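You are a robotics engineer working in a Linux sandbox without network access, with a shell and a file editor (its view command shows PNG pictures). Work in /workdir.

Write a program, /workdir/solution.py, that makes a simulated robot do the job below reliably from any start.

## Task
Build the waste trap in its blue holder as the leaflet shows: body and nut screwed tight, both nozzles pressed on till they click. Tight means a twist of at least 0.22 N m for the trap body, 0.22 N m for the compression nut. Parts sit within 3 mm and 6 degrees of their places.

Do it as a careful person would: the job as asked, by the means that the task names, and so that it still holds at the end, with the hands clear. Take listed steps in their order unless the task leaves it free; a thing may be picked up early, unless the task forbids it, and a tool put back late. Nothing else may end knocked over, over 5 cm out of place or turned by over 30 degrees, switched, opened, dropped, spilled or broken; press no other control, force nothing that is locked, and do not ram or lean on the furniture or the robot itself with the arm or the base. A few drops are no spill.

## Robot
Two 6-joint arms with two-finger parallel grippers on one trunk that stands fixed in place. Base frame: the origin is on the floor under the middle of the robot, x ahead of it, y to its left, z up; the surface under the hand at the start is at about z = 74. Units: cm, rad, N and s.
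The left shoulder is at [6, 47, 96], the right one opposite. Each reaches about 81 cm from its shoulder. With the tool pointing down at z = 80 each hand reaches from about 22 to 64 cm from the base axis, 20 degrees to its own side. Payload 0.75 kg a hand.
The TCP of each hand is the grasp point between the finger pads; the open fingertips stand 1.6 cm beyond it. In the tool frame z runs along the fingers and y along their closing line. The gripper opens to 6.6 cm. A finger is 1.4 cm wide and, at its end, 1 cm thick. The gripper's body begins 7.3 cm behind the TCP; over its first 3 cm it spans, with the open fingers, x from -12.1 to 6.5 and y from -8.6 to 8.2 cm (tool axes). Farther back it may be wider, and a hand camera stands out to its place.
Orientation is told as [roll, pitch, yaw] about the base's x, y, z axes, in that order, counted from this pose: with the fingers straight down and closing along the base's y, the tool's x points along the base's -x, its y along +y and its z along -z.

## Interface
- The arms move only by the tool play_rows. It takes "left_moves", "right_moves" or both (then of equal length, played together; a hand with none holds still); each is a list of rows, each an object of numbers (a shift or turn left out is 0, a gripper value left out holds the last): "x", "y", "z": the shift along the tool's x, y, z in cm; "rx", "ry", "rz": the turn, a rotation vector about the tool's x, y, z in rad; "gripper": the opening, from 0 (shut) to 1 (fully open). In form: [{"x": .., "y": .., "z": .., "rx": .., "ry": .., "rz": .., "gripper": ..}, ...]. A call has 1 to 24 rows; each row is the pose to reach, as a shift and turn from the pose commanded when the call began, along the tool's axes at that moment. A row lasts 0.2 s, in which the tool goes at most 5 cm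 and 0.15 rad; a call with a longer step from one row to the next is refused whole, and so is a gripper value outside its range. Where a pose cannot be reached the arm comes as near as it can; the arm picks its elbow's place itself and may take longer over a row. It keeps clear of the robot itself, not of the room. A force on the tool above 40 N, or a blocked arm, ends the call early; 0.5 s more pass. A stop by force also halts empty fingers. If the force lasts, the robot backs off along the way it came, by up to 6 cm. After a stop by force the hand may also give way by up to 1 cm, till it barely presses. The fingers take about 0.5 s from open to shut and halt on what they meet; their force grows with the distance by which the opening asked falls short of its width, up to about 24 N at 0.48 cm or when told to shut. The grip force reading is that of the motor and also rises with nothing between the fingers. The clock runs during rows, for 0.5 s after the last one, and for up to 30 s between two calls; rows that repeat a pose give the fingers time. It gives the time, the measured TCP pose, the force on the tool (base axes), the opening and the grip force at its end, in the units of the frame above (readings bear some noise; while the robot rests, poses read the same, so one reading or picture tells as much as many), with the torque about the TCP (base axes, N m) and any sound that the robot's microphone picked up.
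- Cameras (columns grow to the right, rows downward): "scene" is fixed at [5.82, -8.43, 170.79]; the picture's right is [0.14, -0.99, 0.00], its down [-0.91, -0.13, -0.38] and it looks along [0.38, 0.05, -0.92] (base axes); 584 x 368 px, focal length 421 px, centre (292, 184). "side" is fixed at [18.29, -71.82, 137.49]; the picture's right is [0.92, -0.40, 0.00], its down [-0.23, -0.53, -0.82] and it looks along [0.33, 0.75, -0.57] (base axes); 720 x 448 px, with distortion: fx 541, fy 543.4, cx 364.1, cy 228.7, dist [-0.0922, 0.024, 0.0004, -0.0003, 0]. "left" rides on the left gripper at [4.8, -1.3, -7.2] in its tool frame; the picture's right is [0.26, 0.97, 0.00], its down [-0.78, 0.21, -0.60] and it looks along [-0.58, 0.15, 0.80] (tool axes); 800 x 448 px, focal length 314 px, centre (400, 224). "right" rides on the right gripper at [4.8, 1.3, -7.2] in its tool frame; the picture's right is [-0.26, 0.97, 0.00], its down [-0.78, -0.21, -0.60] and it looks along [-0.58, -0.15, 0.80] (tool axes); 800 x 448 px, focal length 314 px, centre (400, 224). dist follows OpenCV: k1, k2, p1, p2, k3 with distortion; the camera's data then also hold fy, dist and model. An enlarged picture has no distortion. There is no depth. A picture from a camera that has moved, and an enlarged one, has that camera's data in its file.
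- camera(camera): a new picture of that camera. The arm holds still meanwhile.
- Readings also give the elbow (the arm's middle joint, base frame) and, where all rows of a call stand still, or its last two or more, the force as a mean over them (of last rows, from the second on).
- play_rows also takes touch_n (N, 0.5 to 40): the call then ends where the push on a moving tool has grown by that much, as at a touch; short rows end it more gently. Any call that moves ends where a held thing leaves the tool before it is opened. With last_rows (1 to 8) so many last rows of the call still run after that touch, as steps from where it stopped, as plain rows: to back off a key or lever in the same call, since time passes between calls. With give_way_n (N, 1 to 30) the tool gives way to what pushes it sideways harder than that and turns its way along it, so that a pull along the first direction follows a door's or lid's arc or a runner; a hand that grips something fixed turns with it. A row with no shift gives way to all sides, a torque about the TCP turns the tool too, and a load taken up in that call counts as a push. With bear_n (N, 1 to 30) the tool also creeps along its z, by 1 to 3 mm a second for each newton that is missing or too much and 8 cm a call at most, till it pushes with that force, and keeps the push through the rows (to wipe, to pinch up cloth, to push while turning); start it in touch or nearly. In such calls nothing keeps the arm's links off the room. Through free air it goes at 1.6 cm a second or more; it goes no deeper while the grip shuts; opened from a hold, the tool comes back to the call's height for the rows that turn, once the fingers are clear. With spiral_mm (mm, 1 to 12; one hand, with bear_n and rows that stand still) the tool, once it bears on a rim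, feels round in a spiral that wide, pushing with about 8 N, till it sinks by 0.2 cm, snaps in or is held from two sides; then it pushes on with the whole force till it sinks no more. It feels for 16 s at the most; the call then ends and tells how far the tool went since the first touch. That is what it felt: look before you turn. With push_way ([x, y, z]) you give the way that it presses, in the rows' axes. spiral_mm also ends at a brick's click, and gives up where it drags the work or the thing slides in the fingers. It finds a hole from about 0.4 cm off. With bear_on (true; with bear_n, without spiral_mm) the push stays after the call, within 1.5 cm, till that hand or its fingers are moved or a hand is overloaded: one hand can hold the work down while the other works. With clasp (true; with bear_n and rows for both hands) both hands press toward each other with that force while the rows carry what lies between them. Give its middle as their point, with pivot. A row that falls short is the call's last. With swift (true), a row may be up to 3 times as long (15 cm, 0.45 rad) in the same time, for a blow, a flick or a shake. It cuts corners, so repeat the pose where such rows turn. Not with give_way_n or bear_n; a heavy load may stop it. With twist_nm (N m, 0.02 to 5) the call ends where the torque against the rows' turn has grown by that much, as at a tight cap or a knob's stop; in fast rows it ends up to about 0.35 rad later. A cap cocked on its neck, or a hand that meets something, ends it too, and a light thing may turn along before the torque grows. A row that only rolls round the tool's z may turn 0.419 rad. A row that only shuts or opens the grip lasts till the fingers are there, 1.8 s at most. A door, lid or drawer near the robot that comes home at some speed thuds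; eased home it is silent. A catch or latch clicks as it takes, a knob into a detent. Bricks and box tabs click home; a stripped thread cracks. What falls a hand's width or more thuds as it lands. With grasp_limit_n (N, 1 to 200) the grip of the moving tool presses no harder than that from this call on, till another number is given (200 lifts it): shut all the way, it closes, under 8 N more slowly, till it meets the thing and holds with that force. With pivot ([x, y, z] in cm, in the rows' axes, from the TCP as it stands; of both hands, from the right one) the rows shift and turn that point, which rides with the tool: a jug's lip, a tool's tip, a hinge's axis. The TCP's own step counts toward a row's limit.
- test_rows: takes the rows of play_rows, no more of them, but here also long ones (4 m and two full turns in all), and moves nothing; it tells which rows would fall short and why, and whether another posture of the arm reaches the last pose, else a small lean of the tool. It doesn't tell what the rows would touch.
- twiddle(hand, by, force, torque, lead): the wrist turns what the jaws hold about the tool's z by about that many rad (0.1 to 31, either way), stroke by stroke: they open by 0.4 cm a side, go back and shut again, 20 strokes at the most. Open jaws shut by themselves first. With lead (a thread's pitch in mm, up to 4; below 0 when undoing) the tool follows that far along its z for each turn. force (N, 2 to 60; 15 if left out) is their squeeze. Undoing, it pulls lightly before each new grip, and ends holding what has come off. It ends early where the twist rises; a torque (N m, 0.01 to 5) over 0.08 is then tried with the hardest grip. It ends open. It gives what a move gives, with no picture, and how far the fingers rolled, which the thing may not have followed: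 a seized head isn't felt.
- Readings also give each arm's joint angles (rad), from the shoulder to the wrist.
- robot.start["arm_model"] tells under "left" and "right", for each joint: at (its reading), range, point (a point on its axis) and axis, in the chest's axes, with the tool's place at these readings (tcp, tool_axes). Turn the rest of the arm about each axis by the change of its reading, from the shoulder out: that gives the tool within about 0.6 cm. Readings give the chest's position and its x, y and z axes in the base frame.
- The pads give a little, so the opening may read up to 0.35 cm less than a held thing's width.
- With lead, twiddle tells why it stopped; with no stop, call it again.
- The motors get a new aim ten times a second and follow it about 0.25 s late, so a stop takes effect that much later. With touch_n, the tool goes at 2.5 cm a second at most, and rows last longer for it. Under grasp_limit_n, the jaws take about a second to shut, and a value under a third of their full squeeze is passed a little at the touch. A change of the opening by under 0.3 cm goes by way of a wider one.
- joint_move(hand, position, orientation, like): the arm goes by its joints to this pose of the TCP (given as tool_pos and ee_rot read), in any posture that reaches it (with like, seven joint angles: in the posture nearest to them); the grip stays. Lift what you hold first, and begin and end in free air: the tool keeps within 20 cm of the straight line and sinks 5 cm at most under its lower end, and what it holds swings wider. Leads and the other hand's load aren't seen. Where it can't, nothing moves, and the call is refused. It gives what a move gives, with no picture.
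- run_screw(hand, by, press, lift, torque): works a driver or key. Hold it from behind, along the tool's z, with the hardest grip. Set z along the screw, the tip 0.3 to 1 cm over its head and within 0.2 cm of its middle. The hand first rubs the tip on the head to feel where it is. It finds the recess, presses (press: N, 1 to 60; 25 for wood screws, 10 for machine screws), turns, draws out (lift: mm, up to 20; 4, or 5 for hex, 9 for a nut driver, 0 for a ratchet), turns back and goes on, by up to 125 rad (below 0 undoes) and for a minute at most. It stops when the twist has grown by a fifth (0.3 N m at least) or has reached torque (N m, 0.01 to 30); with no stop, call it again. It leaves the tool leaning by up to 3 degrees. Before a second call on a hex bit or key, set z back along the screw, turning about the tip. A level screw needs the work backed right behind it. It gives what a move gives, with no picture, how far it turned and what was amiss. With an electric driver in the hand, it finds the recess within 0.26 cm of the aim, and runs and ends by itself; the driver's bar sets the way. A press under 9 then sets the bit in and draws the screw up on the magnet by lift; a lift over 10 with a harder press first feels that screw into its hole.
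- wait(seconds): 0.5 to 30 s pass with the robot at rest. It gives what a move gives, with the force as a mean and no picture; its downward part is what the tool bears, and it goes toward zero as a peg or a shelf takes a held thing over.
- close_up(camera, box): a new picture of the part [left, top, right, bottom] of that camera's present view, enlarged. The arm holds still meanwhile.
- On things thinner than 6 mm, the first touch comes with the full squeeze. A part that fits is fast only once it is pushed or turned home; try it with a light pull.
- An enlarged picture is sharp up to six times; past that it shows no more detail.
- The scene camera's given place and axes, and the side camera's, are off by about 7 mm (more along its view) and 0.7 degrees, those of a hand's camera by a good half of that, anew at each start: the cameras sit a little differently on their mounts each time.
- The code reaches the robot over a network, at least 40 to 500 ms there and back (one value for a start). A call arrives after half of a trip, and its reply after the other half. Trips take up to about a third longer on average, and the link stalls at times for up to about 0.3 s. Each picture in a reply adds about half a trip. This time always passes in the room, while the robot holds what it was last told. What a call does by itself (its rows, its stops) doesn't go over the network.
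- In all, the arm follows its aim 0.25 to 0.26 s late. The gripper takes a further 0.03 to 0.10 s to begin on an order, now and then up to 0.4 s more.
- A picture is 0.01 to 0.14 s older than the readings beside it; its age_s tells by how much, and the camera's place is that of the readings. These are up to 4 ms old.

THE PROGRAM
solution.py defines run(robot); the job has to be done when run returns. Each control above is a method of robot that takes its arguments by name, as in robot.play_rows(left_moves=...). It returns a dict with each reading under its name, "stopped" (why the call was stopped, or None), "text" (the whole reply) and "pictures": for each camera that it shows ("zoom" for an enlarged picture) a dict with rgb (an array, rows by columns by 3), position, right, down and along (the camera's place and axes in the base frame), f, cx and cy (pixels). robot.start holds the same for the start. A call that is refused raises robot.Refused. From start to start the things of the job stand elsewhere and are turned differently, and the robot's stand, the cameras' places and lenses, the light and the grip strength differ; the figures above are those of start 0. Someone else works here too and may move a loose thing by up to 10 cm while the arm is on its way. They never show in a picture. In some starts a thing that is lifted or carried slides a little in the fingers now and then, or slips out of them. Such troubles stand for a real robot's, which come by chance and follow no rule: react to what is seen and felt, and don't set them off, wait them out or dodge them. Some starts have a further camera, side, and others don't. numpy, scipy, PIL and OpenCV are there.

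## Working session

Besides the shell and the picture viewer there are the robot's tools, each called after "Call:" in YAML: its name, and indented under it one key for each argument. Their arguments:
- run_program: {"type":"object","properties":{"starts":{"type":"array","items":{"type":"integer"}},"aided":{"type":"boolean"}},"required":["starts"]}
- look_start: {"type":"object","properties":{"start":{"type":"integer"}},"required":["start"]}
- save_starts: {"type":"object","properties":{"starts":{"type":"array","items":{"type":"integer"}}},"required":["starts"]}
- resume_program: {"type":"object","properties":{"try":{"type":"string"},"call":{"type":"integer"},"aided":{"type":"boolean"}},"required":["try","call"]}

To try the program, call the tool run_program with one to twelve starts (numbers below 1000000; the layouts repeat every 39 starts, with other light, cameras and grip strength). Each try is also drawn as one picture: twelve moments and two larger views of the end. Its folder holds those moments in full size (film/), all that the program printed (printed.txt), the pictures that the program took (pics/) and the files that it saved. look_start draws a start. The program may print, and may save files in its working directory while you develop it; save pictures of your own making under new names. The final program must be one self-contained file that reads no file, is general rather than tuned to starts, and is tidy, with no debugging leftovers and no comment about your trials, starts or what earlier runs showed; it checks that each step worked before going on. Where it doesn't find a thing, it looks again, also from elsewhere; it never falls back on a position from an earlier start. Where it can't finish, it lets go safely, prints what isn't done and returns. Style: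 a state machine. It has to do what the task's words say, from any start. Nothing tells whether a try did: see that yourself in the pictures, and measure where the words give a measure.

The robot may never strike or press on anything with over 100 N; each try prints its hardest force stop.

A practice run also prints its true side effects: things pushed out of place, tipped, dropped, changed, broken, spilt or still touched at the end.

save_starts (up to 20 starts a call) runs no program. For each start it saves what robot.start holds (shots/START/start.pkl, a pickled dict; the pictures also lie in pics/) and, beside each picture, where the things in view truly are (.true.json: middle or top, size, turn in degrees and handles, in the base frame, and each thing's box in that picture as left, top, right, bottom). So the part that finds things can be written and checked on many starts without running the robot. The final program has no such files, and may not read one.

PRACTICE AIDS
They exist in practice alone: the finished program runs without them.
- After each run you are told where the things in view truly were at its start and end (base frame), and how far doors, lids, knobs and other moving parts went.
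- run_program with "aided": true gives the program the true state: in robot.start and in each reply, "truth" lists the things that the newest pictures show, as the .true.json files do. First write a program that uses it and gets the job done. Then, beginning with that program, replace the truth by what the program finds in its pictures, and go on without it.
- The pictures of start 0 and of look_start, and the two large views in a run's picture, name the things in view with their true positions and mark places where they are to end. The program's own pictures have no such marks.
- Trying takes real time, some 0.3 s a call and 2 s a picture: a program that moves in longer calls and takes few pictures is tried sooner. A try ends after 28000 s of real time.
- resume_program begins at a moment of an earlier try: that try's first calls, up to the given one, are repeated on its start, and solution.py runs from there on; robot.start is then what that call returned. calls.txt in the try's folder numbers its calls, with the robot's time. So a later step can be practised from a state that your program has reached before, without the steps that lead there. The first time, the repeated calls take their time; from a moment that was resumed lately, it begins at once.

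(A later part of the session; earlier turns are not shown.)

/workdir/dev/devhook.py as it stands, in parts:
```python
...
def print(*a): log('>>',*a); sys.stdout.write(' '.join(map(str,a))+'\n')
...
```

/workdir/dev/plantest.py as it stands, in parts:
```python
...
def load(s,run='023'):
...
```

Call:
run_program:
  starts: [25,26,27,28,29,30,31,32,33,34,35,36]
  aided: false

```text
start 25: the program ran to its end; ended at 1040 s after 484 calls; force stops 0; side effects: none; picture: runs/035_start25/film.png
truly, at the start (base frame, cm): trap bottom middle [29.1, 8.2, 76.8], turned 175.0 degrees; crumb catcher middle [36.7, 18.1, 76.5], turned -92.0 degrees; large seal middle [55.2, 26.7, 75.8], turned -86.0 degrees; cone washer middle [59.0, 19.5, 75.2], turned 12.0 degrees; inlet pipe middle [45.1, 7.1, 79.7], turned -141.0 degrees; check valve middle [45.2, -19.3, 75.4], turned -104.0 degrees; check valve middle [57.5, -15.8, 75.4], turned 141.0 degrees; inlet washer middle [44.0, 29.1, 74.6], turned -14.0 degrees; trap body middle [33.1, 26.2, 77.9], turned 1.0 degrees; compression nut middle [35.2, -14.2, 75.1], turned 143.0 degrees; hose nozzle middle [31.6, -4.0, 76.2], turned 58.0 degrees; hose nozzle middle [47.2, -4.1, 76.2], turned 126.0 degrees; parts board middle [56.2, 11.7, 75.5], turned -86.0 degrees; cloth rail middle [34.9, -32.7, 74.7], turned -90.0 degrees; hub nut middle [35.0, 40.0, 74.9], turned -90.0 degrees; bearing washer middle [43.0, 40.8, 75.7], turned -90.0 degrees
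truly, at the end (base frame, cm): trap bottom middle [36.5, 6.0, 78.0], turned 149.0 degrees; crumb catcher middle [36.5, 6.1, 79.8], turned -107.0 degrees; large seal middle [36.6, 6.0, 79.5], turned -100.0 degrees; cone washer middle [36.5, 6.0, 87.5], turned -22.0 degrees; inlet pipe middle [36.5, 6.1, 89.5], turned -91.0 degrees; check valve middle [36.4, 1.3, 93.1], turned -89.0 degrees; check valve middle [36.6, 10.9, 93.1], turned 160.0 degrees; inlet washer middle [36.5, 6.1, 95.1], turned -45.0 degrees; trap body middle [36.6, 4.5, 83.6], turned -88.0 degrees; compression nut middle [36.5, 6.0, 87.3], turned -53.0 degrees; hose nozzle middle [36.6, 10.9, 94.5], turned -4.0 degrees; hose nozzle middle [36.4, 1.3, 94.5], turned 122.0 degrees; white jet middle [28.7, 44.1, 74.6], turned -90.0 degrees; orange jet middle [28.7, 48.8, 74.8], turned -90.0 degrees; white jet middle [28.7, 39.4, 74.6], turned -90.0 degrees; orange jet middle [28.7, 53.5, 74.8], turned -90.0 degrees
The trap is built.

start 26: the program ran to its end; ended at 1170 s after 529 calls; force stops 0; side effects: none; picture: runs/035_start26/film.png
truly, at the start (base frame, cm): trap bottom middle [31.7, 2.8, 76.8], turned -38.0 degrees; crumb catcher middle [52.1, 33.1, 76.5], turned 0.0 degrees; large seal middle [58.5, 21.0, 75.8], turned -90.0 degrees; cone washer middle [52.3, 0.9, 74.4], turned -134.0 degrees; inlet pipe middle [54.6, -17.9, 79.7], turned 1.0 degrees; check valve middle [35.7, -6.5, 75.4], turned -35.0 degrees; check valve middle [32.5, -13.1, 75.4], turned -15.0 degrees; inlet washer middle [37.7, 17.1, 74.6], turned -134.0 degrees; trap body middle [43.0, 26.1, 77.9], turned -90.0 degrees; compression nut middle [47.2, -10.1, 75.1], turned -114.0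 degrees; hose nozzle middle [47.3, 15.0, 76.2], turned 159.0 degrees; hose nozzle middle [39.1, -12.7, 76.2], turned -62.0 degrees; parts board middle [58.5, 6.0, 75.5], turned -90.0 degrees; white jet middle [33.7, 39.4, 74.6], turned -90.0 degrees; hub nut middle [40.0, 40.0, 74.9], turned -90.0 degrees; cloth rail middle [39.9, -32.7, 74.7], turned -90.0 degrees
truly, at the end (base frame, cm): trap bottom middle [41.5, 6.0, 78.0], turned -30.0 degrees; crumb catcher middle [41.6, 6.1, 79.8], turned -31.0 degrees; large seal middle [41.5, 6.1, 79.5], turned -136.0 degrees; cone washer middle [41.5, 6.1, 87.6], turned -60.0 degrees; inlet pipe middle [41.5, 6.1, 89.5], turned 91.0 degrees; check valve middle [41.4, 10.9, 93.1], turned -62.0 degrees; check valve middle [41.7, 1.3, 93.1], turned -28.0 degrees; inlet washer middle [41.5, 6.1, 95.1], turned -103.0 degrees; trap body middle [41.5, 4.5, 83.6], turned -90.0 degrees; compression nut middle [41.5, 6.0, 87.3], turned 119.0 degrees; hose nozzle middle [41.4, 10.8, 94.5], turned 24.0 degrees; hose nozzle middle [41.7, 1.3, 94.5], turned -50.0 degrees; white jet middle [33.7, 44.1, 74.6], turned -90.0 degrees; orange jet middle [33.7, 48.8, 74.8], turned -90.0 degrees; white jet middle [33.7, 39.4, 74.6], turned -90.0 degrees; orange jet middle [33.7, 53.5, 74.8], turned -90.0 degrees
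The trap is built.

start 27: the program ran to its end; ended at 1260 s after 606 calls; force stops 0; side effects: none; picture: runs/035_start27/film.png
truly, at the start (base frame, cm): trap bottom middle [37.1, 13.6, 76.8], turned 155.0 degrees; crumb catcher middle [40.5, 33.3, 76.5], turned 48.0 degrees; large seal middle [63.5, 26.0, 75.8], turned -90.0 degrees; cone washer middle [54.5, 20.6, 74.4], turned 71.0 degrees; inlet pipe middle [62.6, -12.7, 79.7], turned 105.0 degrees; check valve middle [47.5, -0.7, 75.4], turned 134.0 degrees; check valve middle [45.9, -10.0, 75.4], turned -74.0 degrees; inlet washer middle [55.3, 10.9, 74.6], turned -179.0 degrees; trap body middle [52.7, 30.6, 77.9], turned -104.0 degrees; compression nut middle [36.6, -1.5, 75.1], turned -147.0 degrees; hose nozzle middle [43.2, 22.4, 76.2], turned 110.0 degrees; hose nozzle middle [50.8, -5.5, 76.2], turned -14.0 degrees; cloth rail middle [44.9, -27.7, 74.7], turned -90.0 degrees; white jet middle [38.7, 44.4, 74.6], turned -90.0 degrees; hub nut middle [45.0, 45.0, 74.9], turned -90.0 degrees; caddy frame middle [60.5, -31.0, 77.0], turned -93.0 degrees
truly, at the end (base frame, cm): trap bottom middle [46.5, 11.0, 78.0], turned 150.0 degrees; crumb catcher middle [46.6, 11.1, 79.8], turned 14.0 degrees; large seal middle [46.6, 11.1, 79.5], turned -120.0 degrees; cone washer middle [46.6, 11.1, 87.6], turned 101.0 degrees; inlet pipe middle [46.5, 11.1, 89.5], turned 95.0 degrees; check valve middle [46.9, 6.3, 93.1], turned 168.0 degrees; check valve middle [46.2, 15.9, 93.1], turned -60.0 degrees; inlet washer middle [37.6, 25.0, 74.6], turned -164.0 degrees; trap body middle [46.5, 9.5, 83.6], turned -89.0 degrees; compression nut middle [46.5, 11.0, 87.3], turned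 46.0 degrees; hose nozzle middle [46.1, 15.8, 94.5], turned -172.0 degrees; hose nozzle middle [46.8, 6.2, 94.6], turned 46.0 degrees; white jet middle [38.7, 44.4, 74.6], turned -90.0 degrees; white jet middle [38.7, 49.1, 74.6], turned -90.0 degrees; orange jet middle [38.7, 53.8, 74.8], turned -90.0 degrees; drip dish middle [43.5, -50.5, 75.8], turned -90.0 degrees
Setback: there is no way to grip the pipe
Setback: there is no way to grip the pipe
Setback: there is no way to grip the pipe
Setback: there is no way to grip the pipe
Setback: there is no way to grip the pipe
Setback: there is no way to grip the pipe
Setback: there is no way to grip the pipe
Setback: there is no way to grip the pipe
Setback: there is no way to grip the pipe
Not done: pipe, washer

start 28: the program ran to its end; ended at 980 s after 468 calls; force stops 0; side effects: none; picture: runs/035_start28/film.png
truly, at the start (base frame, cm): trap bottom middle [41.8, 18.5, 76.8], turned -134.0 degrees; crumb catcher middle [35.0, 28.6, 76.5], turned -14.0 degrees; large seal middle [60.8, 21.3, 75.8], turned -92.0 degrees; cone washer middle [56.5, -2.8, 75.2], turned 115.0 degrees; inlet pipe middle [62.7, -16.1, 79.7], turned -130.0 degrees; check valve middle [50.2, -19.3, 75.4], turned 139.0 degrees; check valve middle [36.1, -19.1, 75.4], turned 62.0 degrees; inlet washer middle [48.8, -4.5, 74.6], turned -163.0 degrees; trap body middle [47.4, 29.6, 77.9], turned -107.0 degrees; compression nut middle [31.9, -8.5, 75.1], turned 141.0 degrees; hose nozzle middle [30.9, 5.8, 76.2], turned -42.0 degrees; hose nozzle middle [44.2, -11.1, 76.2], turned -2.0 degrees; cloth rail middle [39.9, -32.7, 74.7], turned -90.0 degrees; caddy frame middle [55.5, -36.0, 77.0], turned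 -93.0 degrees; drip dish middle [38.5, -55.5, 75.8], turned -90.0 degrees; white jet middle [33.7, 39.4, 74.6], turned -90.0 degrees
truly, at the end (base frame, cm): trap bottom middle [41.5, 6.0, 78.0], turned -150.0 degrees; crumb catcher middle [41.4, 6.0, 79.8], turned -30.0 degrees; large seal middle [41.6, 6.0, 79.5], turned -126.0 degrees; cone washer middle [41.5, 6.0, 87.6], turned 157.0 degrees; inlet pipe middle [41.5, 6.0, 89.5], turned -90.0 degrees; check valve middle [41.6, 1.2, 93.1], turned 176.0 degrees; check valve middle [41.5, 10.8, 93.1], turned -13.0 degrees; inlet washer middle [41.5, 6.0, 95.1], turned -177.0 degrees; trap body middle [41.5, 4.5, 83.6], turned -89.0 degrees; compression nut middle [41.5, 6.0, 87.3], turned -30.0 degrees; hose nozzle middle [41.5, 10.7, 94.6], turned 136.0 degrees; hose nozzle middle [41.6, 1.2, 94.5], turned 9.0 degrees; orange jet middle [33.7, 48.8, 74.8], turned -90.0 degrees; white jet middle [33.7, 39.4, 74.6], turned -90.0 degrees; orange jet middle [33.7, 53.5, 74.8], turned -90.0 degrees; pump cover middle [40.0, 46.3, 74.8], turned -90.0 degrees
The trap is built.

start 29: the program ran to its end; ended at 530 s after 293 calls; force stops 0; side effects: none; picture: runs/035_start29/film.png
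truly, at the start (base frame, cm): trap bottom middle [40.1, 12.7, 76.8], turned 166.0 degrees; crumb catcher middle [51.7, 27.8, 76.5], turned -175.0 degrees; large seal middle [63.9, 17.0, 75.8], turned -90.0 degrees; cone washer middle [50.4, -12.8, 74.4], turned 146.0 degrees; inlet pipe middle [58.8, -18.4, 79.7], turned 102.0 degrees; check valve middle [43.8, -23.1, 75.4], turned -165.0 degrees; check valve middle [36.9, 2.8, 75.4], turned 127.0 degrees; inlet washer middle [52.8, 21.5, 74.6], turned -158.0 degrees; trap body middle [52.9, 12.1, 77.9], turned -145.0 degrees; compression nut middle [39.7, -10.5, 75.1], turned -95.0 degrees; hose nozzle middle [54.6, -1.5, 76.2], turned -116.0 degrees; hose nozzle middle [43.6, -17.3, 76.2], turned 11.0 degrees; white jet middle [38.7, 34.4, 74.6], turned -90.0 degrees; hub nut middle [45.0, 35.0, 74.9], turned -90.0 degrees; white jet middle [38.7, 39.1, 74.6], turned -90.0 degrees; bearing washer middle [53.0, 35.8, 75.7], turned -90.0 degrees
truly, at the end (base frame, cm): trap bottom middle [46.5, 1.0, 78.0], turned 150.0 degrees; crumb catcher middle [46.6, 1.1, 79.8], turned 169.0 degrees; cone washer middle [50.4, -12.8, 74.4], turned 146.0 degrees; inlet pipe middle [58.8, -18.4, 79.7], turned 102.0 degrees; check valve middle [43.8, -23.1, 75.4], turned -165.0 degrees; check valve middle [36.9, 2.8, 75.4], turned 127.0 degrees; inlet washer middle [52.8, 21.5, 74.6], turned -158.0 degrees; trap body middle [46.3, 2.5, 84.4], turned 99.0 degrees; compression nut middle [39.7, -10.5, 75.1], turned -95.0 degrees; hose nozzle middle [54.6, -1.5, 76.2], turned -116.0 degrees; hose nozzle middle [43.6, -17.3, 76.2], turned 11.0 degrees; orange jet middle [38.7, 43.8, 74.8], turned -90.0 degrees; orange jet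 middle [38.7, 48.5, 74.8], turned -90.0 degrees; white jet middle [38.7, 39.1, 74.6], turned -90.0 degrees; white jet middle [38.7, 34.4, 74.6], turned -90.0 degrees; drain valve middle [45.0, 47.0, 75.1], turned -90.0 degrees
Setback: the thread is out of reach
Setback: the thread is out of reach
Setback: the thread is out of reach
Setback: the thread is out of reach
Setback: the thread is out of reach
Setback: the thread is out of reach
Setback: the thread is out of reach
Setback: the thread is out of reach
Setback: the thread is out of reach
Setback: the thread is out of reach
Not done: body, cone, nut, pipe, valve, valve, nozzle, nozzle, washer

start 30: the program ran to its end; ended at 640 s after 338 calls; force stops 0; side effects: none; picture: runs/035_start30/film.png
truly, at the start (base frame, cm): trap bottom middle [62.9, 27.3, 76.8], turned -97.0 degrees; crumb catcher middle [43.1, 28.8, 76.5], turned 4.0 degrees; large seal middle [63.5, 16.0, 75.8], turned -90.0 degrees; cone washer middle [52.4, -14.0, 74.4], turned -137.0 degrees; inlet pipe middle [56.9, -20.4, 75.9], turned 3.0 degrees; check valve middle [37.4, -23.1, 75.4], turned 106.0 degrees; check valve middle [47.6, -6.7, 75.4], turned -29.0 degrees; inlet washer middle [44.5, 14.2, 74.6], turned 56.0 degrees; trap body middle [54.9, 10.2, 77.9], turned 86.0 degrees; compression nut middle [38.6, -10.6, 75.1], turned -147.0 degrees; hose nozzle middle [37.9, -18.2, 76.2], turned 157.0 degrees; hose nozzle middle [56.2, 0.9, 76.2], turned 162.0 degrees; white jet middle [38.7, 34.4, 74.6], turned -90.0 degrees; hub nut middle [45.0, 35.0, 74.9], turned -90.0 degrees; white jet middle [38.7, 39.1, 74.6], turned -90.0 degrees; cloth rail middle [44.9, -37.7, 74.7], turned -90.0 degrees
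truly, at the end (base frame, cm): trap bottom middle [46.6, 1.0, 78.0], turned -150.0 degrees; crumb catcher middle [46.6, 1.0, 79.8], turned -14.0 degrees; large seal middle [46.6, 1.0, 79.5], turned -89.0 degrees; cone washer middle [52.4, -14.0, 74.4], turned -137.0 degrees; inlet pipe middle [56.9, -20.4, 75.9], turned 3.0 degrees; check valve middle [37.4, -23.1, 75.4], turned 106.0 degrees; check valve middle [47.6, -6.7, 75.4], turned -29.0 degrees; inlet washer middle [45.6, 25.0, 74.6], turned 70.0 degrees; trap body middle [46.3, 2.5, 84.4], turned 99.0 degrees; compression nut middle [38.6, -10.6, 75.1], turned -147.0 degrees; hose nozzle middle [37.9, -18.2, 76.2], turned 157.0 degrees; hose nozzle middle [37.7, 10.9, 76.2], turned 102.0 degrees; orange jet middle [38.7, 43.8, 74.8], turned -90.0 degrees; orange jet middle [38.7, 48.5, 74.8], turned -90.0 degrees; white jet middle [38.7, 39.1, 74.6], turned -90.0 degrees; white jet middle [38.7, 34.4, 74.6], turned -90.0 degrees
Setback: the thread is out of reach
Setback: the thread is out of reach
Setback: the thread is out of reach
Setback: the thread is out of reach
Setback: the thread is out of reach
Setback: the thread is out of reach
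Setback: the thread is out of reach
Setback: the thread is out of reach
Setback: the thread is out of reach
Setback: the thread is out of reach
Not done: body, cone, nut, pipe, valve, valve, nozzle, nozzle, washer

start 31: the program ran to its end; ended at 961 s after 461 calls; force stops 0; side effects: none; picture: runs/035_start31/film.png
truly, at the start (base frame, cm): trap bottom middle [48.8, 8.5, 76.8], turned -29.0 degrees; crumb catcher middle [31.9, 23.7, 76.5], turned -165.0 degrees; large seal middle [58.5, 31.0, 75.8], turned -90.0 degrees; cone washer middle [48.7, -0.5, 74.4], turned -32.0 degrees; inlet pipe middle [60.8, 1.5, 80.5], turned 2.0 degrees; check valve middle [34.2, -2.6, 75.4], turned -164.0 degrees; check valve middle [34.0, -11.8, 75.4], turned 23.0 degrees; inlet washer middle [41.8, 26.5, 74.6], turned -130.0 degrees; trap body middle [43.3, 38.2, 77.9], turned 139.0 degrees; compression nut middle [34.1, 3.8, 75.1], turned 16.0 degrees; hose nozzle middle [60.7, -9.3, 76.2], turned 86.0 degrees; hose nozzle middle [41.5, 0.0, 76.2], turned -58.0 degrees; cloth rail middle [39.9, -22.7, 74.7], turned -90.0 degrees; parts board middle [58.5, 16.0, 75.5], turned -90.0 degrees; caddy frame middle [55.5, -26.0, 77.0], turned -93.0 degrees; hub nut middle [40.0, 50.0, 74.9], turned -90.0 degrees
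truly, at the end (base frame, cm): trap bottom middle [41.5, 16.0, 78.0], turned -30.0 degrees; crumb catcher middle [41.4, 15.9, 79.8], turned -163.0 degrees; large seal middle [41.6, 16.0, 79.5], turned -166.0 degrees; cone washer middle [41.5, 16.0, 87.6], turned -45.0 degrees; inlet pipe middle [41.5, 15.9, 89.5], turned -91.0 degrees; check valve middle [41.4, 11.2, 93.1], turned -172.0 degrees; check valve middle [41.5, 20.7, 93.1], turned 36.0 degrees; inlet washer middle [41.5, 15.9, 95.1], turned -147.0 degrees; trap body middle [41.5, 14.4, 83.6], turned -90.0 degrees; compression nut middle [41.5, 16.0, 87.3], turned -140.0 degrees; hose nozzle middle [41.5, 20.7, 94.5], turned 176.0 degrees; hose nozzle middle [41.4, 11.3, 94.6], turned -60.0 degrees; white jet middle [33.7, 49.4, 74.6], turned -90.0 degrees; drip dish middle [38.5, -45.5, 75.8], turned -90.0 degrees; soap bottle middle [36.0, -63.0, 79.5], turned -90.0 degrees; hub nut middle [40.0, 50.0, 74.9], turned -90.0 degrees
The trap is built.

start 32: the program ran to its end; ended at 1176 s after 479 calls; force stops 0; side effects: none; picture: runs/035_start32/film.png
truly, at the start (base frame, cm): trap bottom middle [29.8, 2.9, 76.8], turned 53.0 degrees; crumb catcher middle [31.2, 16.4, 76.5], turned 122.0 degrees; large seal middle [55.1, 4.8, 75.8], turned -91.0 degrees; cone washer middle [59.5, -4.4, 75.0], turned 11.0 degrees; inlet pipe middle [48.1, -25.2, 79.7], turned 24.0 degrees; check valve middle [27.1, -21.8, 75.4], turned -37.0 degrees; check valve middle [45.7, 0.4, 75.4], turned -137.0 degrees; inlet washer middle [58.0, -27.9, 75.4], turned 4.0 degrees; trap body middle [40.3, 10.0, 77.9], turned -106.0 degrees; compression nut middle [28.4, -10.7, 75.1], turned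 111.0 degrees; hose nozzle middle [46.0, -5.3, 76.2], turned -125.0 degrees; hose nozzle middle [43.8, -34.2, 76.2], turned -123.0 degrees; hub nut middle [35.0, 25.0, 74.9], turned -90.0 degrees; white jet middle [28.7, 24.4, 74.6], turned -90.0 degrees; bearing washer middle [43.0, 25.8, 75.7], turned -90.0 degrees; white jet middle [28.7, 29.1, 74.6], turned -90.0 degrees
truly, at the end (base frame, cm): trap bottom middle [36.5, -9.0, 78.0], turned 90.0 degrees; crumb catcher middle [36.5, -8.9, 79.8], turned 169.0 degrees; large seal middle [36.5, -8.9, 79.5], turned -106.0 degrees; cone washer middle [36.5, -9.0, 87.6], turned -55.0 degrees; inlet pipe middle [36.5, -9.0, 89.5], turned 91.0 degrees; check valve middle [36.5, -4.2, 93.1], turned -112.0 degrees; check valve middle [36.6, -13.8, 93.1], turned -103.0 degrees; inlet washer middle [36.5, -9.0, 95.1], turned 21.0 degrees; trap body middle [36.5, -10.5, 83.6], turned -89.0 degrees; compression nut middle [36.5, -9.0, 87.3], turned -88.0 degrees; hose nozzle middle [36.6, -13.7, 94.5], turned -35.0 degrees; hose nozzle middle [36.5, -4.3, 94.6], turned -80.0 degrees; orange jet middle [28.7, 38.5, 74.8], turned -90.0 degrees; orange jet middle [28.7, 33.8, 74.8], turned -90.0 degrees; drain valve middle [35.0, 37.0, 75.1], turned -90.0 degrees; cloth rail middle [34.9, -47.7, 74.7], turned -90.0 degrees
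The trap is built.

start 33: the program ran to its end; ended at 1273 s after 512 calls; force stops 0; side effects: none; picture: runs/035_start33/film.png
truly, at the start (base frame, cm): trap bottom middle [32.0, 5.8, 76.8], turned 167.0 degrees; crumb catcher middle [41.4, 15.5, 76.5], turned -178.0 degrees; large seal middle [53.5, 6.0, 75.8], turned -90.0 degrees; cone washer middle [59.8, -4.6, 74.4], turned 159.0 degrees; inlet pipe middle [43.5, -14.2, 79.7], turned 10.0 degrees; check valve middle [30.4, -23.7, 75.4], turned -9.0 degrees; check valve middle [28.5, -12.7, 75.4], turned -53.0 degrees; inlet washer middle [55.4, -27.5, 75.4], turned -179.0 degrees; trap body middle [40.1, 6.1, 77.9], turned -91.0 degrees; compression nut middle [28.5, -6.3, 75.1], turned 98.0 degrees; hose nozzle middle [39.4, -23.5, 76.2], turned 168.0 degrees; hose nozzle middle [38.4, -33.1, 76.2], turned 153.0 degrees; cloth rail middle [34.9, -47.7, 74.7], turned -90.0 degrees; caddy frame middle [50.5, -51.0, 77.0], turned -93.0 degrees; parts board middle [53.5, -9.0, 75.5], turned -90.0 degrees; white jet middle [28.7, 24.4, 74.6], turned -90.0 degrees
truly, at the end (base frame, cm): trap bottom middle [36.5, -9.0, 78.0], turned 90.0 degrees; crumb catcher middle [36.5, -9.1, 79.8], turned 153.0 degrees; large seal middle [36.5, -8.9, 79.5], turned -152.0 degrees; cone washer middle [36.5, -9.0, 87.5], turned 174.0 degrees; inlet pipe middle [36.5, -9.0, 89.5], turned 89.0 degrees; check valve middle [36.5, -13.7, 93.1], turned -60.0 degrees; check valve middle [36.6, -4.2, 93.1], turned -115.0 degrees; inlet washer middle [36.5, -8.9, 95.1], turned 123.0 degrees; trap body middle [36.5, -10.5, 83.6], turned -92.0 degrees; compression nut middle [36.5, -9.0, 87.3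], turned -91.0 degrees; hose nozzle middle [36.4, -13.7, 94.5], turned -171.0 degrees; hose nozzle middle [36.5, -4.3, 94.6], turned -163.0 degrees; orange jet middle [28.7, 38.5, 74.8], turned -90.0 degrees; orange jet middle [28.7, 33.8, 74.8], turned -90.0 degrees; drain valve middle [35.0, 37.0, 75.1], turned -90.0 degrees; cloth rail middle [34.9, -47.7, 74.7], turned -90.0 degrees
The trap is built.

start 34: the program ran to its end; ended at 496 s after 286 calls; force stops 0; side effects: none; picture: runs/035_start34/film.png
truly, at the start (base frame, cm): trap bottom middle [37.9, 2.8, 76.8], turned 85.0 degrees; crumb catcher middle [37.4, 25.7, 76.5], turned -146.0 degrees; large seal middle [63.9, 27.5, 75.8], turned -93.0 degrees; cone washer middle [59.5, 17.3, 75.2], turned -92.0 degrees; inlet pipe middle [65.4, 5.9, 80.5], turned -115.0 degrees; check valve middle [37.2, -6.9, 75.4], turned 41.0 degrees; check valve middle [44.7, -20.4, 75.4], turned -165.0 degrees; inlet washer middle [49.2, 25.6, 74.6], turned -118.0 degrees; trap body middle [47.6, 14.7, 77.9], turned 83.0 degrees; compression nut middle [37.9, 13.8, 75.1], turned -139.0 degrees; hose nozzle middle [60.6, -15.5, 76.2], turned 104.0 degrees; hose nozzle middle [52.5, -9.6, 76.2], turned -77.0 degrees; white jet middle [38.7, 34.4, 74.6], turned -90.0 degrees; hub nut middle [45.0, 35.0, 74.9], turned -90.0 degrees; white jet middle [38.7, 39.1, 74.6], turned -90.0 degrees; cloth rail middle [44.9, -37.7, 74.7], turned -90.0 degrees
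truly, at the end (base frame, cm): trap bottom middle [46.5, 1.1, 78.0], turned 90.0 degrees; crumb catcher middle [46.5, 1.1, 79.8], turned -165.0 degrees; large seal middle [46.5, 1.1, 79.5], turned -138.0 degrees; cone washer middle [59.5, 17.3, 75.2], turned -92.0 degrees; inlet pipe middle [65.4, 5.9, 80.5], turned -115.0 degrees; check valve middle [37.2, -6.9, 75.4], turned 41.0 degrees; check valve middle [44.7, -20.4, 75.4], turned -165.0 degrees; inlet washer middle [49.2, 25.6, 74.6], turned -118.0 degrees; trap body middle [46.2, 2.6, 84.4], turned 99.0 degrees; compression nut middle [37.9, 13.8, 75.1], turned -139.0 degrees; hose nozzle middle [60.6, -15.5, 76.2], turned 104.0 degrees; hose nozzle middle [52.5, -9.6, 76.2], turned -77.0 degrees; orange jet middle [38.7, 43.8, 74.8], turned -90.0 degrees; orange jet middle [38.7, 48.5, 74.8], turned -90.0 degrees; white jet middle [38.7, 34.4, 74.6], turned -90.0 degrees; drain valve middle [45.0, 47.0, 75.1], turned -90.0 degrees
Setback: the thread is out of reach
Setback: the thread is out of reach
Setback: the thread is out of reach
Setback: the thread is out of reach
Setback: the thread is out of reach
Setback: the thread is out of reach
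Setback: the thread is out of reach
Setback: the thread is out of reach
Setback: the thread is out of reach
Setback: the thread is out of reach
Not done: body, cone, nut, pipe, valve, valve, nozzle, nozzle, washer

start 35: the program ran to its end; ended at 1304 s after 558 calls; force stops 0; side effects: none; picture: runs/035_start35/film.png
truly, at the start (base frame, cm): trap bottom middle [33.6, 5.0, 76.8], turned -15.0 degrees; crumb catcher middle [43.3, 25.9, 76.5], turned -9.0 degrees; large seal middle [58.5, 21.0, 75.8], turned -90.0 degrees; cone washer middle [64.4, 12.1, 74.4], turned 78.0 degrees; inlet pipe middle [50.1, 11.4, 79.7], turned 2.0 degrees; check valve middle [46.5, -8.2, 75.4], turned 109.0 degrees; check valve middle [36.2, -14.8, 75.4], turned -127.0 degrees; inlet washer middle [44.8, 32.5, 74.6], turned 68.0 degrees; trap body middle [36.7, 16.9, 77.9], turned 178.0 degrees; compression nut middle [49.9, -1.0, 75.1], turned -160.0 degrees; hose nozzle middle [33.6, -6.7, 76.2], turned 67.0 degrees; hose nozzle middle [48.8, -19.2, 76.2], turned -102.0 degrees; white jet middle [33.7, 39.4, 74.6], turned -90.0 degrees; hub nut middle [40.0, 40.0, 74.9], turned -90.0 degrees; cloth rail middle [39.9, -32.7, 74.7], turned -90.0 degrees; bearing washer middle [48.0, 40.8, 75.7], turned -90.0 degrees
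truly, at the end (base frame, cm): trap bottom middle [41.5, 6.0, 78.0], turned 31.0 degrees; crumb catcher middle [41.4, 6.0, 79.8], turned -23.0 degrees; large seal middle [41.6, 6.0, 79.5], turned -150.0 degrees; cone washer middle [41.4, 6.0, 87.6], turned -23.0 degrees; inlet pipe middle [41.5, 6.0, 89.5], turned -90.0 degrees; check valve middle [41.4, 10.8, 93.1], turned 62.0 degrees; check valve middle [41.5, 1.2, 93.1], turned -114.0 degrees; inlet washer middle [41.5, 6.0, 95.1], turned 52.0 degrees; trap body middle [41.5, 4.5, 83.6], turned -88.0 degrees; compression nut middle [41.5, 6.0, 87.3], turned -31.0 degrees; hose nozzle middle [41.4, 1.3, 94.6], turned 23.0 degrees; hose nozzle middle [41.4, 10.7, 94.6], turned 20.0 degrees; orange jet middle [33.7, 48.8, 74.8], turned -90.0 degrees; white jet middle [33.7, 44.1, 74.6], turned -90.0 degrees; white jet middle [33.7, 39.4, 74.6], turned -90.0 degrees; orange jet middle [33.7, 53.5, 74.8], turned -90.0 degrees
Setback: the seal has left the fingers
Setback: the cone has left the fingers
The trap is built.

start 36: the program ran to its end; ended at 1133 s after 477 calls; force stops 0; side effects: none; picture: runs/035_start36/film.png
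truly, at the start (base frame, cm): trap bottom middle [34.6, 17.4, 76.8], turned 175.0 degrees; crumb catcher middle [45.9, 32.3, 76.5], turned -96.0 degrees; large seal middle [58.5, 21.0, 75.8], turned -90.0 degrees; cone washer middle [57.8, 6.2, 75.2], turned -113.0 degrees; inlet pipe middle [61.1, -4.3, 80.5], turned 8.0 degrees; check valve middle [51.1, -18.0, 75.4], turned -167.0 degrees; check valve middle [51.2, -3.4, 75.4], turned -105.0 degrees; inlet washer middle [31.3, -0.7, 74.6], turned -102.0 degrees; trap body middle [48.3, 16.7, 77.9], turned 51.0 degrees; compression nut middle [43.0, -15.2, 75.1], turned -71.0 degrees; hose nozzle middle [31.3, 7.1, 76.2], turned 88.0 degrees; hose nozzle middle [56.5, -17.8, 76.2], turned -24.0 degrees; white jet middle [33.7, 39.4, 74.6], turned -90.0 degrees; hub nut middle [40.0, 40.0, 74.9], turned -90.0 degrees; parts board middle [58.5, 6.0, 75.5], turned -90.0 degrees; white jet middle [33.7, 44.1, 74.6], turned -90.0 degrees
truly, at the end (base frame, cm): trap bottom middle [41.5, 6.0, 78.0], turned 150.0 degrees; crumb catcher middle [41.6, 6.1, 79.8], turned -114.0 degrees; large seal middle [41.6, 6.0, 79.5], turned -138.0 degrees; cone washer middle [41.6, 6.0, 87.6], turned -127.0 degrees; inlet pipe middle [41.5, 6.0, 89.5], turned 92.0 degrees; check valve middle [41.7, 1.3, 93.1], turned -140.0 degrees; check valve middle [41.4, 10.8, 93.1], turned -107.0 degrees; inlet washer middle [41.5, 6.0, 95.1], turned -86.0 degrees; trap body middle [41.5, 4.5, 83.6], turned -90.0 degrees; compression nut middle [41.5, 6.0, 87.3], turned 86.0 degrees; hose nozzle middle [41.4, 10.8, 94.6], turned 87.0 degrees; hose nozzle middle [41.7, 1.2, 94.5], turned 4.0 degrees; white jet middle [33.7, 44.1, 74.6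], turned -90.0 degrees; orange jet middle [33.7, 48.8, 74.8], turned -90.0 degrees; white jet middle [33.7, 39.4, 74.6], turned -90.0 degrees; orange jet middle [33.7, 53.5, 74.8], turned -90.0 degrees
The trap is built.
```

View /workdir/runs/035_start29/film.png

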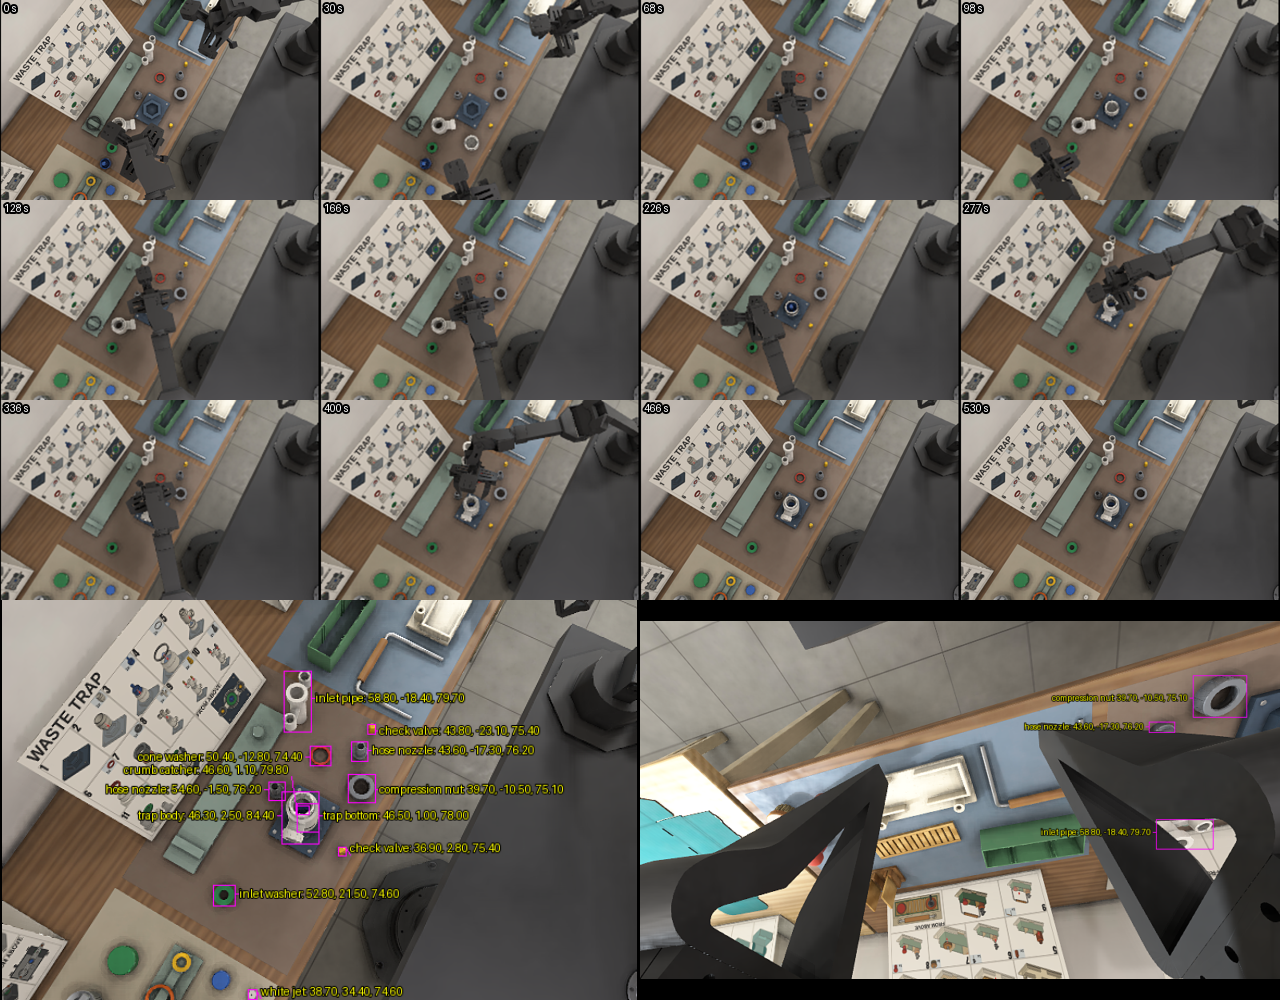

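```bash
cd /workdir; ls runs/035_start29 runs/035_start29/pics | head -30; ls dev/rooms | head -40; cat dev/d2.sh; cat dev/dry.py; cat dev/smoke.py
```

```text
runs/035_start29:
calls.txt
film
film.png
pics
printed.txt
solution.py

runs/035_start29/pics:
000_left.json
000_left.png
000_right.json
000_right.png
000_scene.json
000_scene.png
000_side.json
000_side.png
004_scene.json
004_scene.png
005_zoom.json
005_zoom.png
006_zoom.json
006_zoom.png
007_zoom.json
007_zoom.png
008_zoom.json
008_zoom.png
009_zoom.json
009_zoom.png
010_zoom.json
0.pkl
1.pkl
10.pkl
11.pkl
12.pkl
13.pkl
14.pkl
15.pkl
16.pkl
17.pkl
18.pkl
19.pkl
2.pkl
20.pkl
21.pkl
22.pkl
23.pkl
24.pkl
3.pkl
4.pkl
5.pkl
6.pkl
7.pkl
8.pkl
9.pkl
cd /workdir/dev; cat p[0-9a-z]_*.py > lib.py; m=$1; shift; A=(); B=(); i=0; for s in "$@"; do if ((i++%2)); then B+=($s); else A+=($s); fi; done
export OMP_NUM_THREADS=1 OPENBLAS_NUM_THREADS=1; python3 dry.py $m ${A[@]} > /tmp/a.txt 2>&1 & python3 dry.py $m ${B[@]} > /tmp/b.txt 2>&1; wait; cat /tmp/a.txt /tmp/b.txt | sort -s -n
# dry run of planner and routes: dry.py MODE rooms...   MODE: plain | moved | fallen[:name]
import sys; ARGS=sys.argv[1:]; sys.argv=sys.argv[:1]
exec(open('/workdir/dev/plantest.py').read().split("def load(")[0])
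def room(s):
    r=type('R',(),{})(); r.start=pickle.load(open(f'/workdir/shots/{s}/start.pkl','rb')); j=Job(r)
    L=pickle.load(open(f'/workdir/dev/rooms/{s}.pkl','rb')); H=L[0][1]
    if not any(n=='board' for n,_ in L): L.append(('board',pose(H[:3,3]+(17,0,0))))
    j.room.things=[Thing(n,T) for n,T in L]; j.room.holder=j.room.things[0]
    for t in j.room.things:
        if t.name=='leaflet' and abs(t.T[0,3]-H[0,3]-31)<.01: t.local=shifted(t.T,(-3,0,0))
        if t.name=='valve' and lean(t.T)>2.5: t.local=resting('valve',t.middle,np.eye(3))
        if t.name=='pipe' and t.T[2,3]>76 and lean(t.T)<.2: t.local=shifted(t.T,UP*(74.78-t.T[2,3]))
    for a in j.arms: put(a,a.home); a.opening=OPEN
    B=j.room.named('board')[0]; j.hidden={}
    if s in(13,16,17,19,24):
        t=j.room.named('seal')[0]; t.local=dropped('seal',t.T,j.room.things)
        t=j.room.named('cone')[0]; t.local=dropped('cone',t.T,j.room.things)
    for n,c,tilt in {21:[('washer',(63.1,-4.5,75),24)],12:[('cone',(64.6,9.4,75),18)],9:[('washer',(52.9,4.3,75),24)],1:[('cone',(57.6,7.1,75.1),22)],6:[('cone',(63.3,15.9,75),19)],14:[('cone',(65.6,-11,75),19)],19:[('washer',(47.8,-5.1,74.8),13)]}.get(s,[]):
        t=j.room.named(n)[0]; l=carry(inverse(B.T),c); d=B.T[:3,0]*np.sign(l[0]) if abs(l[1])<18 else B.T[:3,1]*np.sign(l[1])
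        if s==19: d=unit((c-H[:3,3])*[1,1,0])
        R=swing(UP,UP+np.tan(np.radians(tilt))*d); j.hidden[t]=dropped(n,pose(c-R@t.solid.middle,R)); t.local=resting(n,np.array(c),np.eye(3))
        t.local=dropped(n,t.T,j.room.things)
    return j
def put(arm,q): arm.q=q; arm.tool.local=arm.true(q)
def go(j,arm,T):
    for o in j.arms:
        if o is not arm and np.abs(o.q-o.home).max()>.1:
            if route(o,o.home,j.room.obstacles()) is None: return '!HOME'
            put(o,o.home)
    q=arm.joints(T)
    if q is None or not arm.linkage.allows(q): return '!REACH'
    r=route(arm,q,j.room.obstacles(arm.held)); put(arm,q)
    return '!ROUTE' if r is None else ''
def free_spot(j,p,R,near,dice,radius):
    for _ in range(200):
        pt=near+np.r_[dice.uniform(-radius,radius,2),0]; T=dropped(p.name,resting(p.name,pt,R),j.room.things)
        rel=pt-j.room.holder.T[:3,3]
        if -11<rel[0]<13 and abs(rel[1])<28 and gap(Thing(p.name,T),j.room.obstacles(p))>.3: return T
    return p.T
def through(j,mode,seed=0):
    out=''; dice=np.random.default_rng(seed); hit=set(); only=mode.partition(':')[2]
    while j.steps:
        t0=time.time(); n=len(j.steps)
        if only and j.step.name!=only:
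            p=j.room.loose(j.step.name)[0]; p.local=j.place(j.step.seat,-np.pi/2); p.hang(j.base); p.built=True; j.steps.pop(0); continue
        if mode!='plain' and n not in hit:
            hit.add(n); p=j.room.loose(j.step.name)[0]; p.sure=True
            if mode.startswith('moved'): p.local=free_spot(j,p,p.T[:3,:3],p.middle,dice,8)
            else:
                opts=[R for R,h in attitudes(p.name) if h>0]; R=opts[dice.integers(len(opts))] if opts else np.eye(3)
                p.local=free_spot(j,p,R,p.middle+(j.room.holder.T[:3,3]-p.middle)*dice.uniform(0,.8),dice,5)
                out+=f' <{p.name[:3]} {np.degrees(lean(p.T)):.0f} at {(p.middle-j.room.holder.T[:3,3])[:2].round().astype(int).tolist()}>'.replace(', ',',')
        try: j.plan()
        except Trouble as e: out+=f' !!{j.step.name}'; p=j.room.loose(j.step.name)[0]; p.local=j.place(j.step.seat,-np.pi/2); p.hang(j.base); p.built=True; j.steps.pop(0); j.detours=0; continue
        w=j.way; a=w.arm; p=w.thing; p.sure=True
        if p in j.hidden and mode=='plain': p.local=j.hidden.pop(p); out+=' (lean)'; continue
        out+=f" {p.name[:3]}{('>' if lean(w.goal)<.6 else '~') if w.detour else ''}{a.side[0]}{np.degrees(w.hold.pitch):.0f}"+(f'({w.score:.1f})' if w.score<-1.5 else '')+(f'[{time.time()-t0:.0f}s]' if time.time()-t0>8 else '')
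        T=p.T@w.hold.T; a.opening=OPEN if ease(a,shifted(T,5*away(T)),OPEN,j.room.obstacles(p),0*UP)>=-1 else w.hold.wide
        out+=go(j,a,shifted(T,5*away(T))); put(a,a.joints(T)); p.hang(a.tool); a.held=p; a.opening=w.hold.width; put(a,a.joints(shifted(T,2.5*UP)))
        out+=go(j,a,shifted(w.goal,3*UP)@inverse(p.local) if w.detour else j.aim(j.step.entry+2)).lower()
        T=w.goal@w.hold.T; p.hang(None); a.held=None; a.opening=OPEN
        if w.detour: p.local=settled(p.name,w.goal); j.detours+=1
        else: p.local=j.place(j.step.seat,-np.pi/2 if p.name=='body' else heading(w.goal)); p.hang(j.base); p.built=True; j.steps.pop(0); j.detours=0
        put(a,a.joints(T)); path=a.line(shifted(T,(j.over_tips(T)+2.5)*away(T)),.7); put(a,path[-1])
    return out
if __name__=='__main__':
    for s in map(int,ARGS[1:]):
        for mode in ARGS[0].split(','): print(s,through(room(s%25),mode,s),flush=True)
# state machine against a crude kinematic robot: smoke.py FAULTRATE rooms...
exec(open('/workdir/dev/dry.py').read().split("if __name__")[0])
RATE=float(ARGS[0])
class Fake:
    class Refused(Exception): pass
    def __init__(s,j,seed):
        s.j=j; s.dice=np.random.default_rng(seed); s.cmd={a.side:a.q.copy() for a in j.arms}; s.q=dict(s.cmd); s.op={a.side:OPEN for a in j.arms}; s.n=0; s.turned=0; s.rim=False; s.rows=0; s.snapped=set()
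    def play_rows(s,left_moves=None,right_moves=None,twist_nm=None):
        j=s.j; a=j.arms[left_moves is None]; rows=left_moves or right_moves; k=a.side; s.n+=1; s.rows+=len(rows); text=''; M=0; stopped=None
        assert 1<=len(rows)<=24
        T0=a.linkage.tool(s.cmd[k]); last=np.eye(4); q5=s.q[k][5]
        for r in rows:
            D=untwist(np.array([r.get(c,0.) for c in('x','y','z','rx','ry','rz')])); d=twist(inverse(last)@D); last=D
            if np.linalg.norm(d[:3])>5 or np.linalg.norm(d[3:])>(.419 if np.linalg.norm(d[3:5])<.01 else .15): print('   REFUSE',d); raise s.Refused('long row')
            q=a.linkage.solve(T0@D); s.cmd[k]=q; s.q[k]=np.clip(s.q[k],q-DEAD_BAND,q+DEAD_BAND)
        if 'gripper' in r:
            s.op[k]=r['gripper']*OPEN
            if r['gripper']==0: s.op[k]=(GRIPS[j.part.name][0] if sys._getframe(4).f_code.co_name=='screw' else j.way.hold.width)-.1 if s.dice.random()>RATE else 0; s.rim=s.dice.random()<RATE
        if a.held and j.steps and a.held.name==j.step.name:
            if len(rows)>10 and s.dice.random()<RATE/4: s.op[k]=0; stopped='left the tool'
            T=a.linkage.tool(s.q[k]); P=pose((-j.step.aside,0,0))@inverse(j.base.T)@a.true(s.q[k])@a.held.local
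            floor=j.step.caught+.1 if s.rim else j.step.rest
            if j.step.fastening=='thread':
                if twist_nm or s.turned>17: s.turned+=abs(s.q[k][5]-q5)
                floor=max(floor-s.turned*.052,j.step.seat); M=.45*(s.turned>15.5)
            if np.linalg.norm(P[:2,3])<1 and P[2,3]<floor:
                if j.step.fastening=='click' and not s.rim and P[2,3]<floor-1 and len(j.steps) not in s.snapped: text='heard: snap'; s.snapped.add(len(j.steps))
                s.q[k]=a.linkage.solve(shifted(T,(floor-P[2,3])*UP))
        elif j.steps and j.step.fastening!='thread': s.turned=0
        T=a.linkage.tool(s.q[k])
        return {k+'_tool_pos':T[:3,3],k+'_ee_rot':Rotation.from_matrix(T[:3,:3]@DOWN).as_euler('xyz'),k+'_opening':s.op[k],k+'_force':[0,0,0],k+'_moment':[0,0,M],'stopped':stopped,'text':text}
Room.look=lambda s,arm,*a:None
Room.pin=lambda s,v,t:.6 if F.dice.random()>RATE/3 else .1
Room.overview=lambda s:None
hexagon_turn=lambda *a:0.
find=lambda *a:(0,None)
def revise(s,v):
    for n in s.missing():
        t=Thing(n,np.eye(4)); t.local=free_spot(F.j,t,np.eye(3),s.holder.T[:3,3],F.dice,20); s.things.append(t)
Room.revise=revise
for s in map(int,ARGS[1:]):
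    j=room(s%25); F=Fake(j,s); j.robot=j.room.robot=F; j.arm=j.arms[0]; j.make_room=lambda:None
    for a in j.arms: a.robot=F
    j.run(j.choose); print(s,'calls',F.n,'rows',F.rows,flush=True)
```

```bash
cd /workdir/dev; cat plantest.py | head -40; python3 - <<'E'
import pickle,numpy as np,collections
c=collections.defaultdict(list)
for s in range(25):
    L=pickle.load(open(f'rooms/{s}.pkl','rb')); H=L[0][1]
    c[(round((H[0,3]-1.5)/5)*5+1.5,round((H[1,3]-1)/5)*5+1)].append(s)
for k in sorted(c): print(k,c[k],round(min(np.hypot(k[0]-6,k[1]-y) for y in(47,-47)),1))
E
python3 - <<'E'
import pickle,numpy as np
st=pickle.load(open('/workdir/shots/0/start.pkl','rb'))
print(st['arm_model']['left'])
E
```

```text
import sys,json,glob,pickle,time,os
src=open('/workdir/dev/lib.py').read(); hook=open('/workdir/dev/devhook.py').read()
hook=hook[:hook.index("@wrapped(Room,'look')")]+hook[hook.index('class Saver'):hook.index('def save(')]
exec(src+hook); del print
np.set_printoptions(precision=1,suppress=True,linewidth=200)
def load(s,run='023'):
    job=Loader(open(sorted(glob.glob(f'/workdir/runs/{run}_start{s}/ck_*choose.pkl'))[0],'rb')).load()
    new=Job.__new__(Job); r=type('R',(),{})(); r.start=pickle.load(open(f'/workdir/shots/{s%39}/start.pkl','rb')); new.__init__(r)
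    for a,b in zip(new.arms,job.arms): a.faults=b.faults; a.q=a.home; a.tool.local=a.true(a.q)
    new.room.holder=job.room.holder; new.room.things=job.room.things
    for t in new.room.things: t.__dict__={**Thing(t.name,t.local).__dict__,**t.__dict__}
    for t in new.room.things:
        if t.name=='valve' and lean(t.T)>2.5: t.local=resting('valve',t.middle,np.eye(3))
        if t.name=='pipe' and t.T[2,3]>76 and lean(t.T)<.2: t.local=shifted(t.T,UP*(74.78-t.T[2,3]))
    return new
def through(job,only=None):
    out=''
    while job.steps:
        job.study=lambda *b:None; t0=time.time()
        if only and job.step.name not in only: job.part=job.room.loose(job.step.name)[0]; job.way=Transfer(0,goal=job.place(job.step.seat,np.pi/2))
        else:
          try: job.plan()
          except Trouble as e: out+=f' !!{job.step.name} NO PLAN'; job.part=job.room.loose(job.step.name)[0]; job.way=Transfer(0,goal=job.place(job.step.seat,np.pi/2))
          else:
            w=job.way; out+=f" {w.thing.name[:3]}{('>' if lean(w.goal)<.6 else '~') if w.detour else ''}{w.arm.side[0]}{np.degrees(w.hold.pitch):.0f}"+(f'({w.score:.1f})' if w.score<-1 else '')+(f'[{time.time()-t0:.0f}s]' if time.time()-t0>6 else '')
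        p=job.part
        if job.way.detour: p.local=settled(p.name,job.way.goal); job.detours+=1; continue
        p.local=job.place(job.step.seat,-np.pi/2 if p.name=='body' else heading(job.way.goal)); p.hang(job.base); p.built=True; job.steps.pop(0); job.detours=0
    return out
if not hasattr(Job,'plan'): Job.plan=Job.choose
if __name__=='__main__':
    for s in map(int,sys.argv[1:]): print(s,through(load(s),os.environ.get('ONLY')),flush=True)
(36.5, -9) [20] 48.7
(36.5, -4) [24] 52.7
(36.5, 1) [1, 4, 5, 15] 55.2
(36.5, 6) [18] 51.1
(36.5, 11) [13, 22, 23] 47.2
(41.5, -9) [2, 3] 52.0
(41.5, -4) [0, 8, 11, 17, 21] 55.8
(41.5, 1) [16, 19] 58.1
(41.5, 6) [6, 9, 10, 12] 54.2
(46.5, 11) [7, 14] 54.2
{'at': [0.88401, 0.17087, 0.0, 1.28823, 0.00122, 1.69873, 0.8793], 'range': [[-3.05433, 3.05433], [-1.81514, 1.22173], [0.0, 0.0], [0.03491, 3.10669], [-3.05433, 3.05433], [-1.8326, 2.19911], [-3.05433, 3.05433]], 'point': [[6.0, 47.0, -4.81], [6.0, 47.0, 0.0], [6.0, 47.0, 0.0], [12.96, 38.52, 28.55], [25.56, 23.15, 30.78], [31.86, 15.46, 31.89], [31.74, 15.59, 21.42]], 'axis': [[0.0, 0.0, -1.0], [0.7732, 0.6341, 0.0], [0.0, 0.0, 0.0], [0.7732, 0.6341, 0.0], [-0.6302, 0.7684, -0.1114], [0.7733, 0.634, -0.0012], [0.0113, -0.0119, 0.9999]], 'slides': [False, False, False, False, False, False, False], 'tcp': [31.64, 15.7, 11.92], 'tool_axes': [[-0.9999, 0.0039, 0.0106], [0.004, 0.9999, 0.0118], [-0.0106, 0.0119, -0.9999]]}
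```

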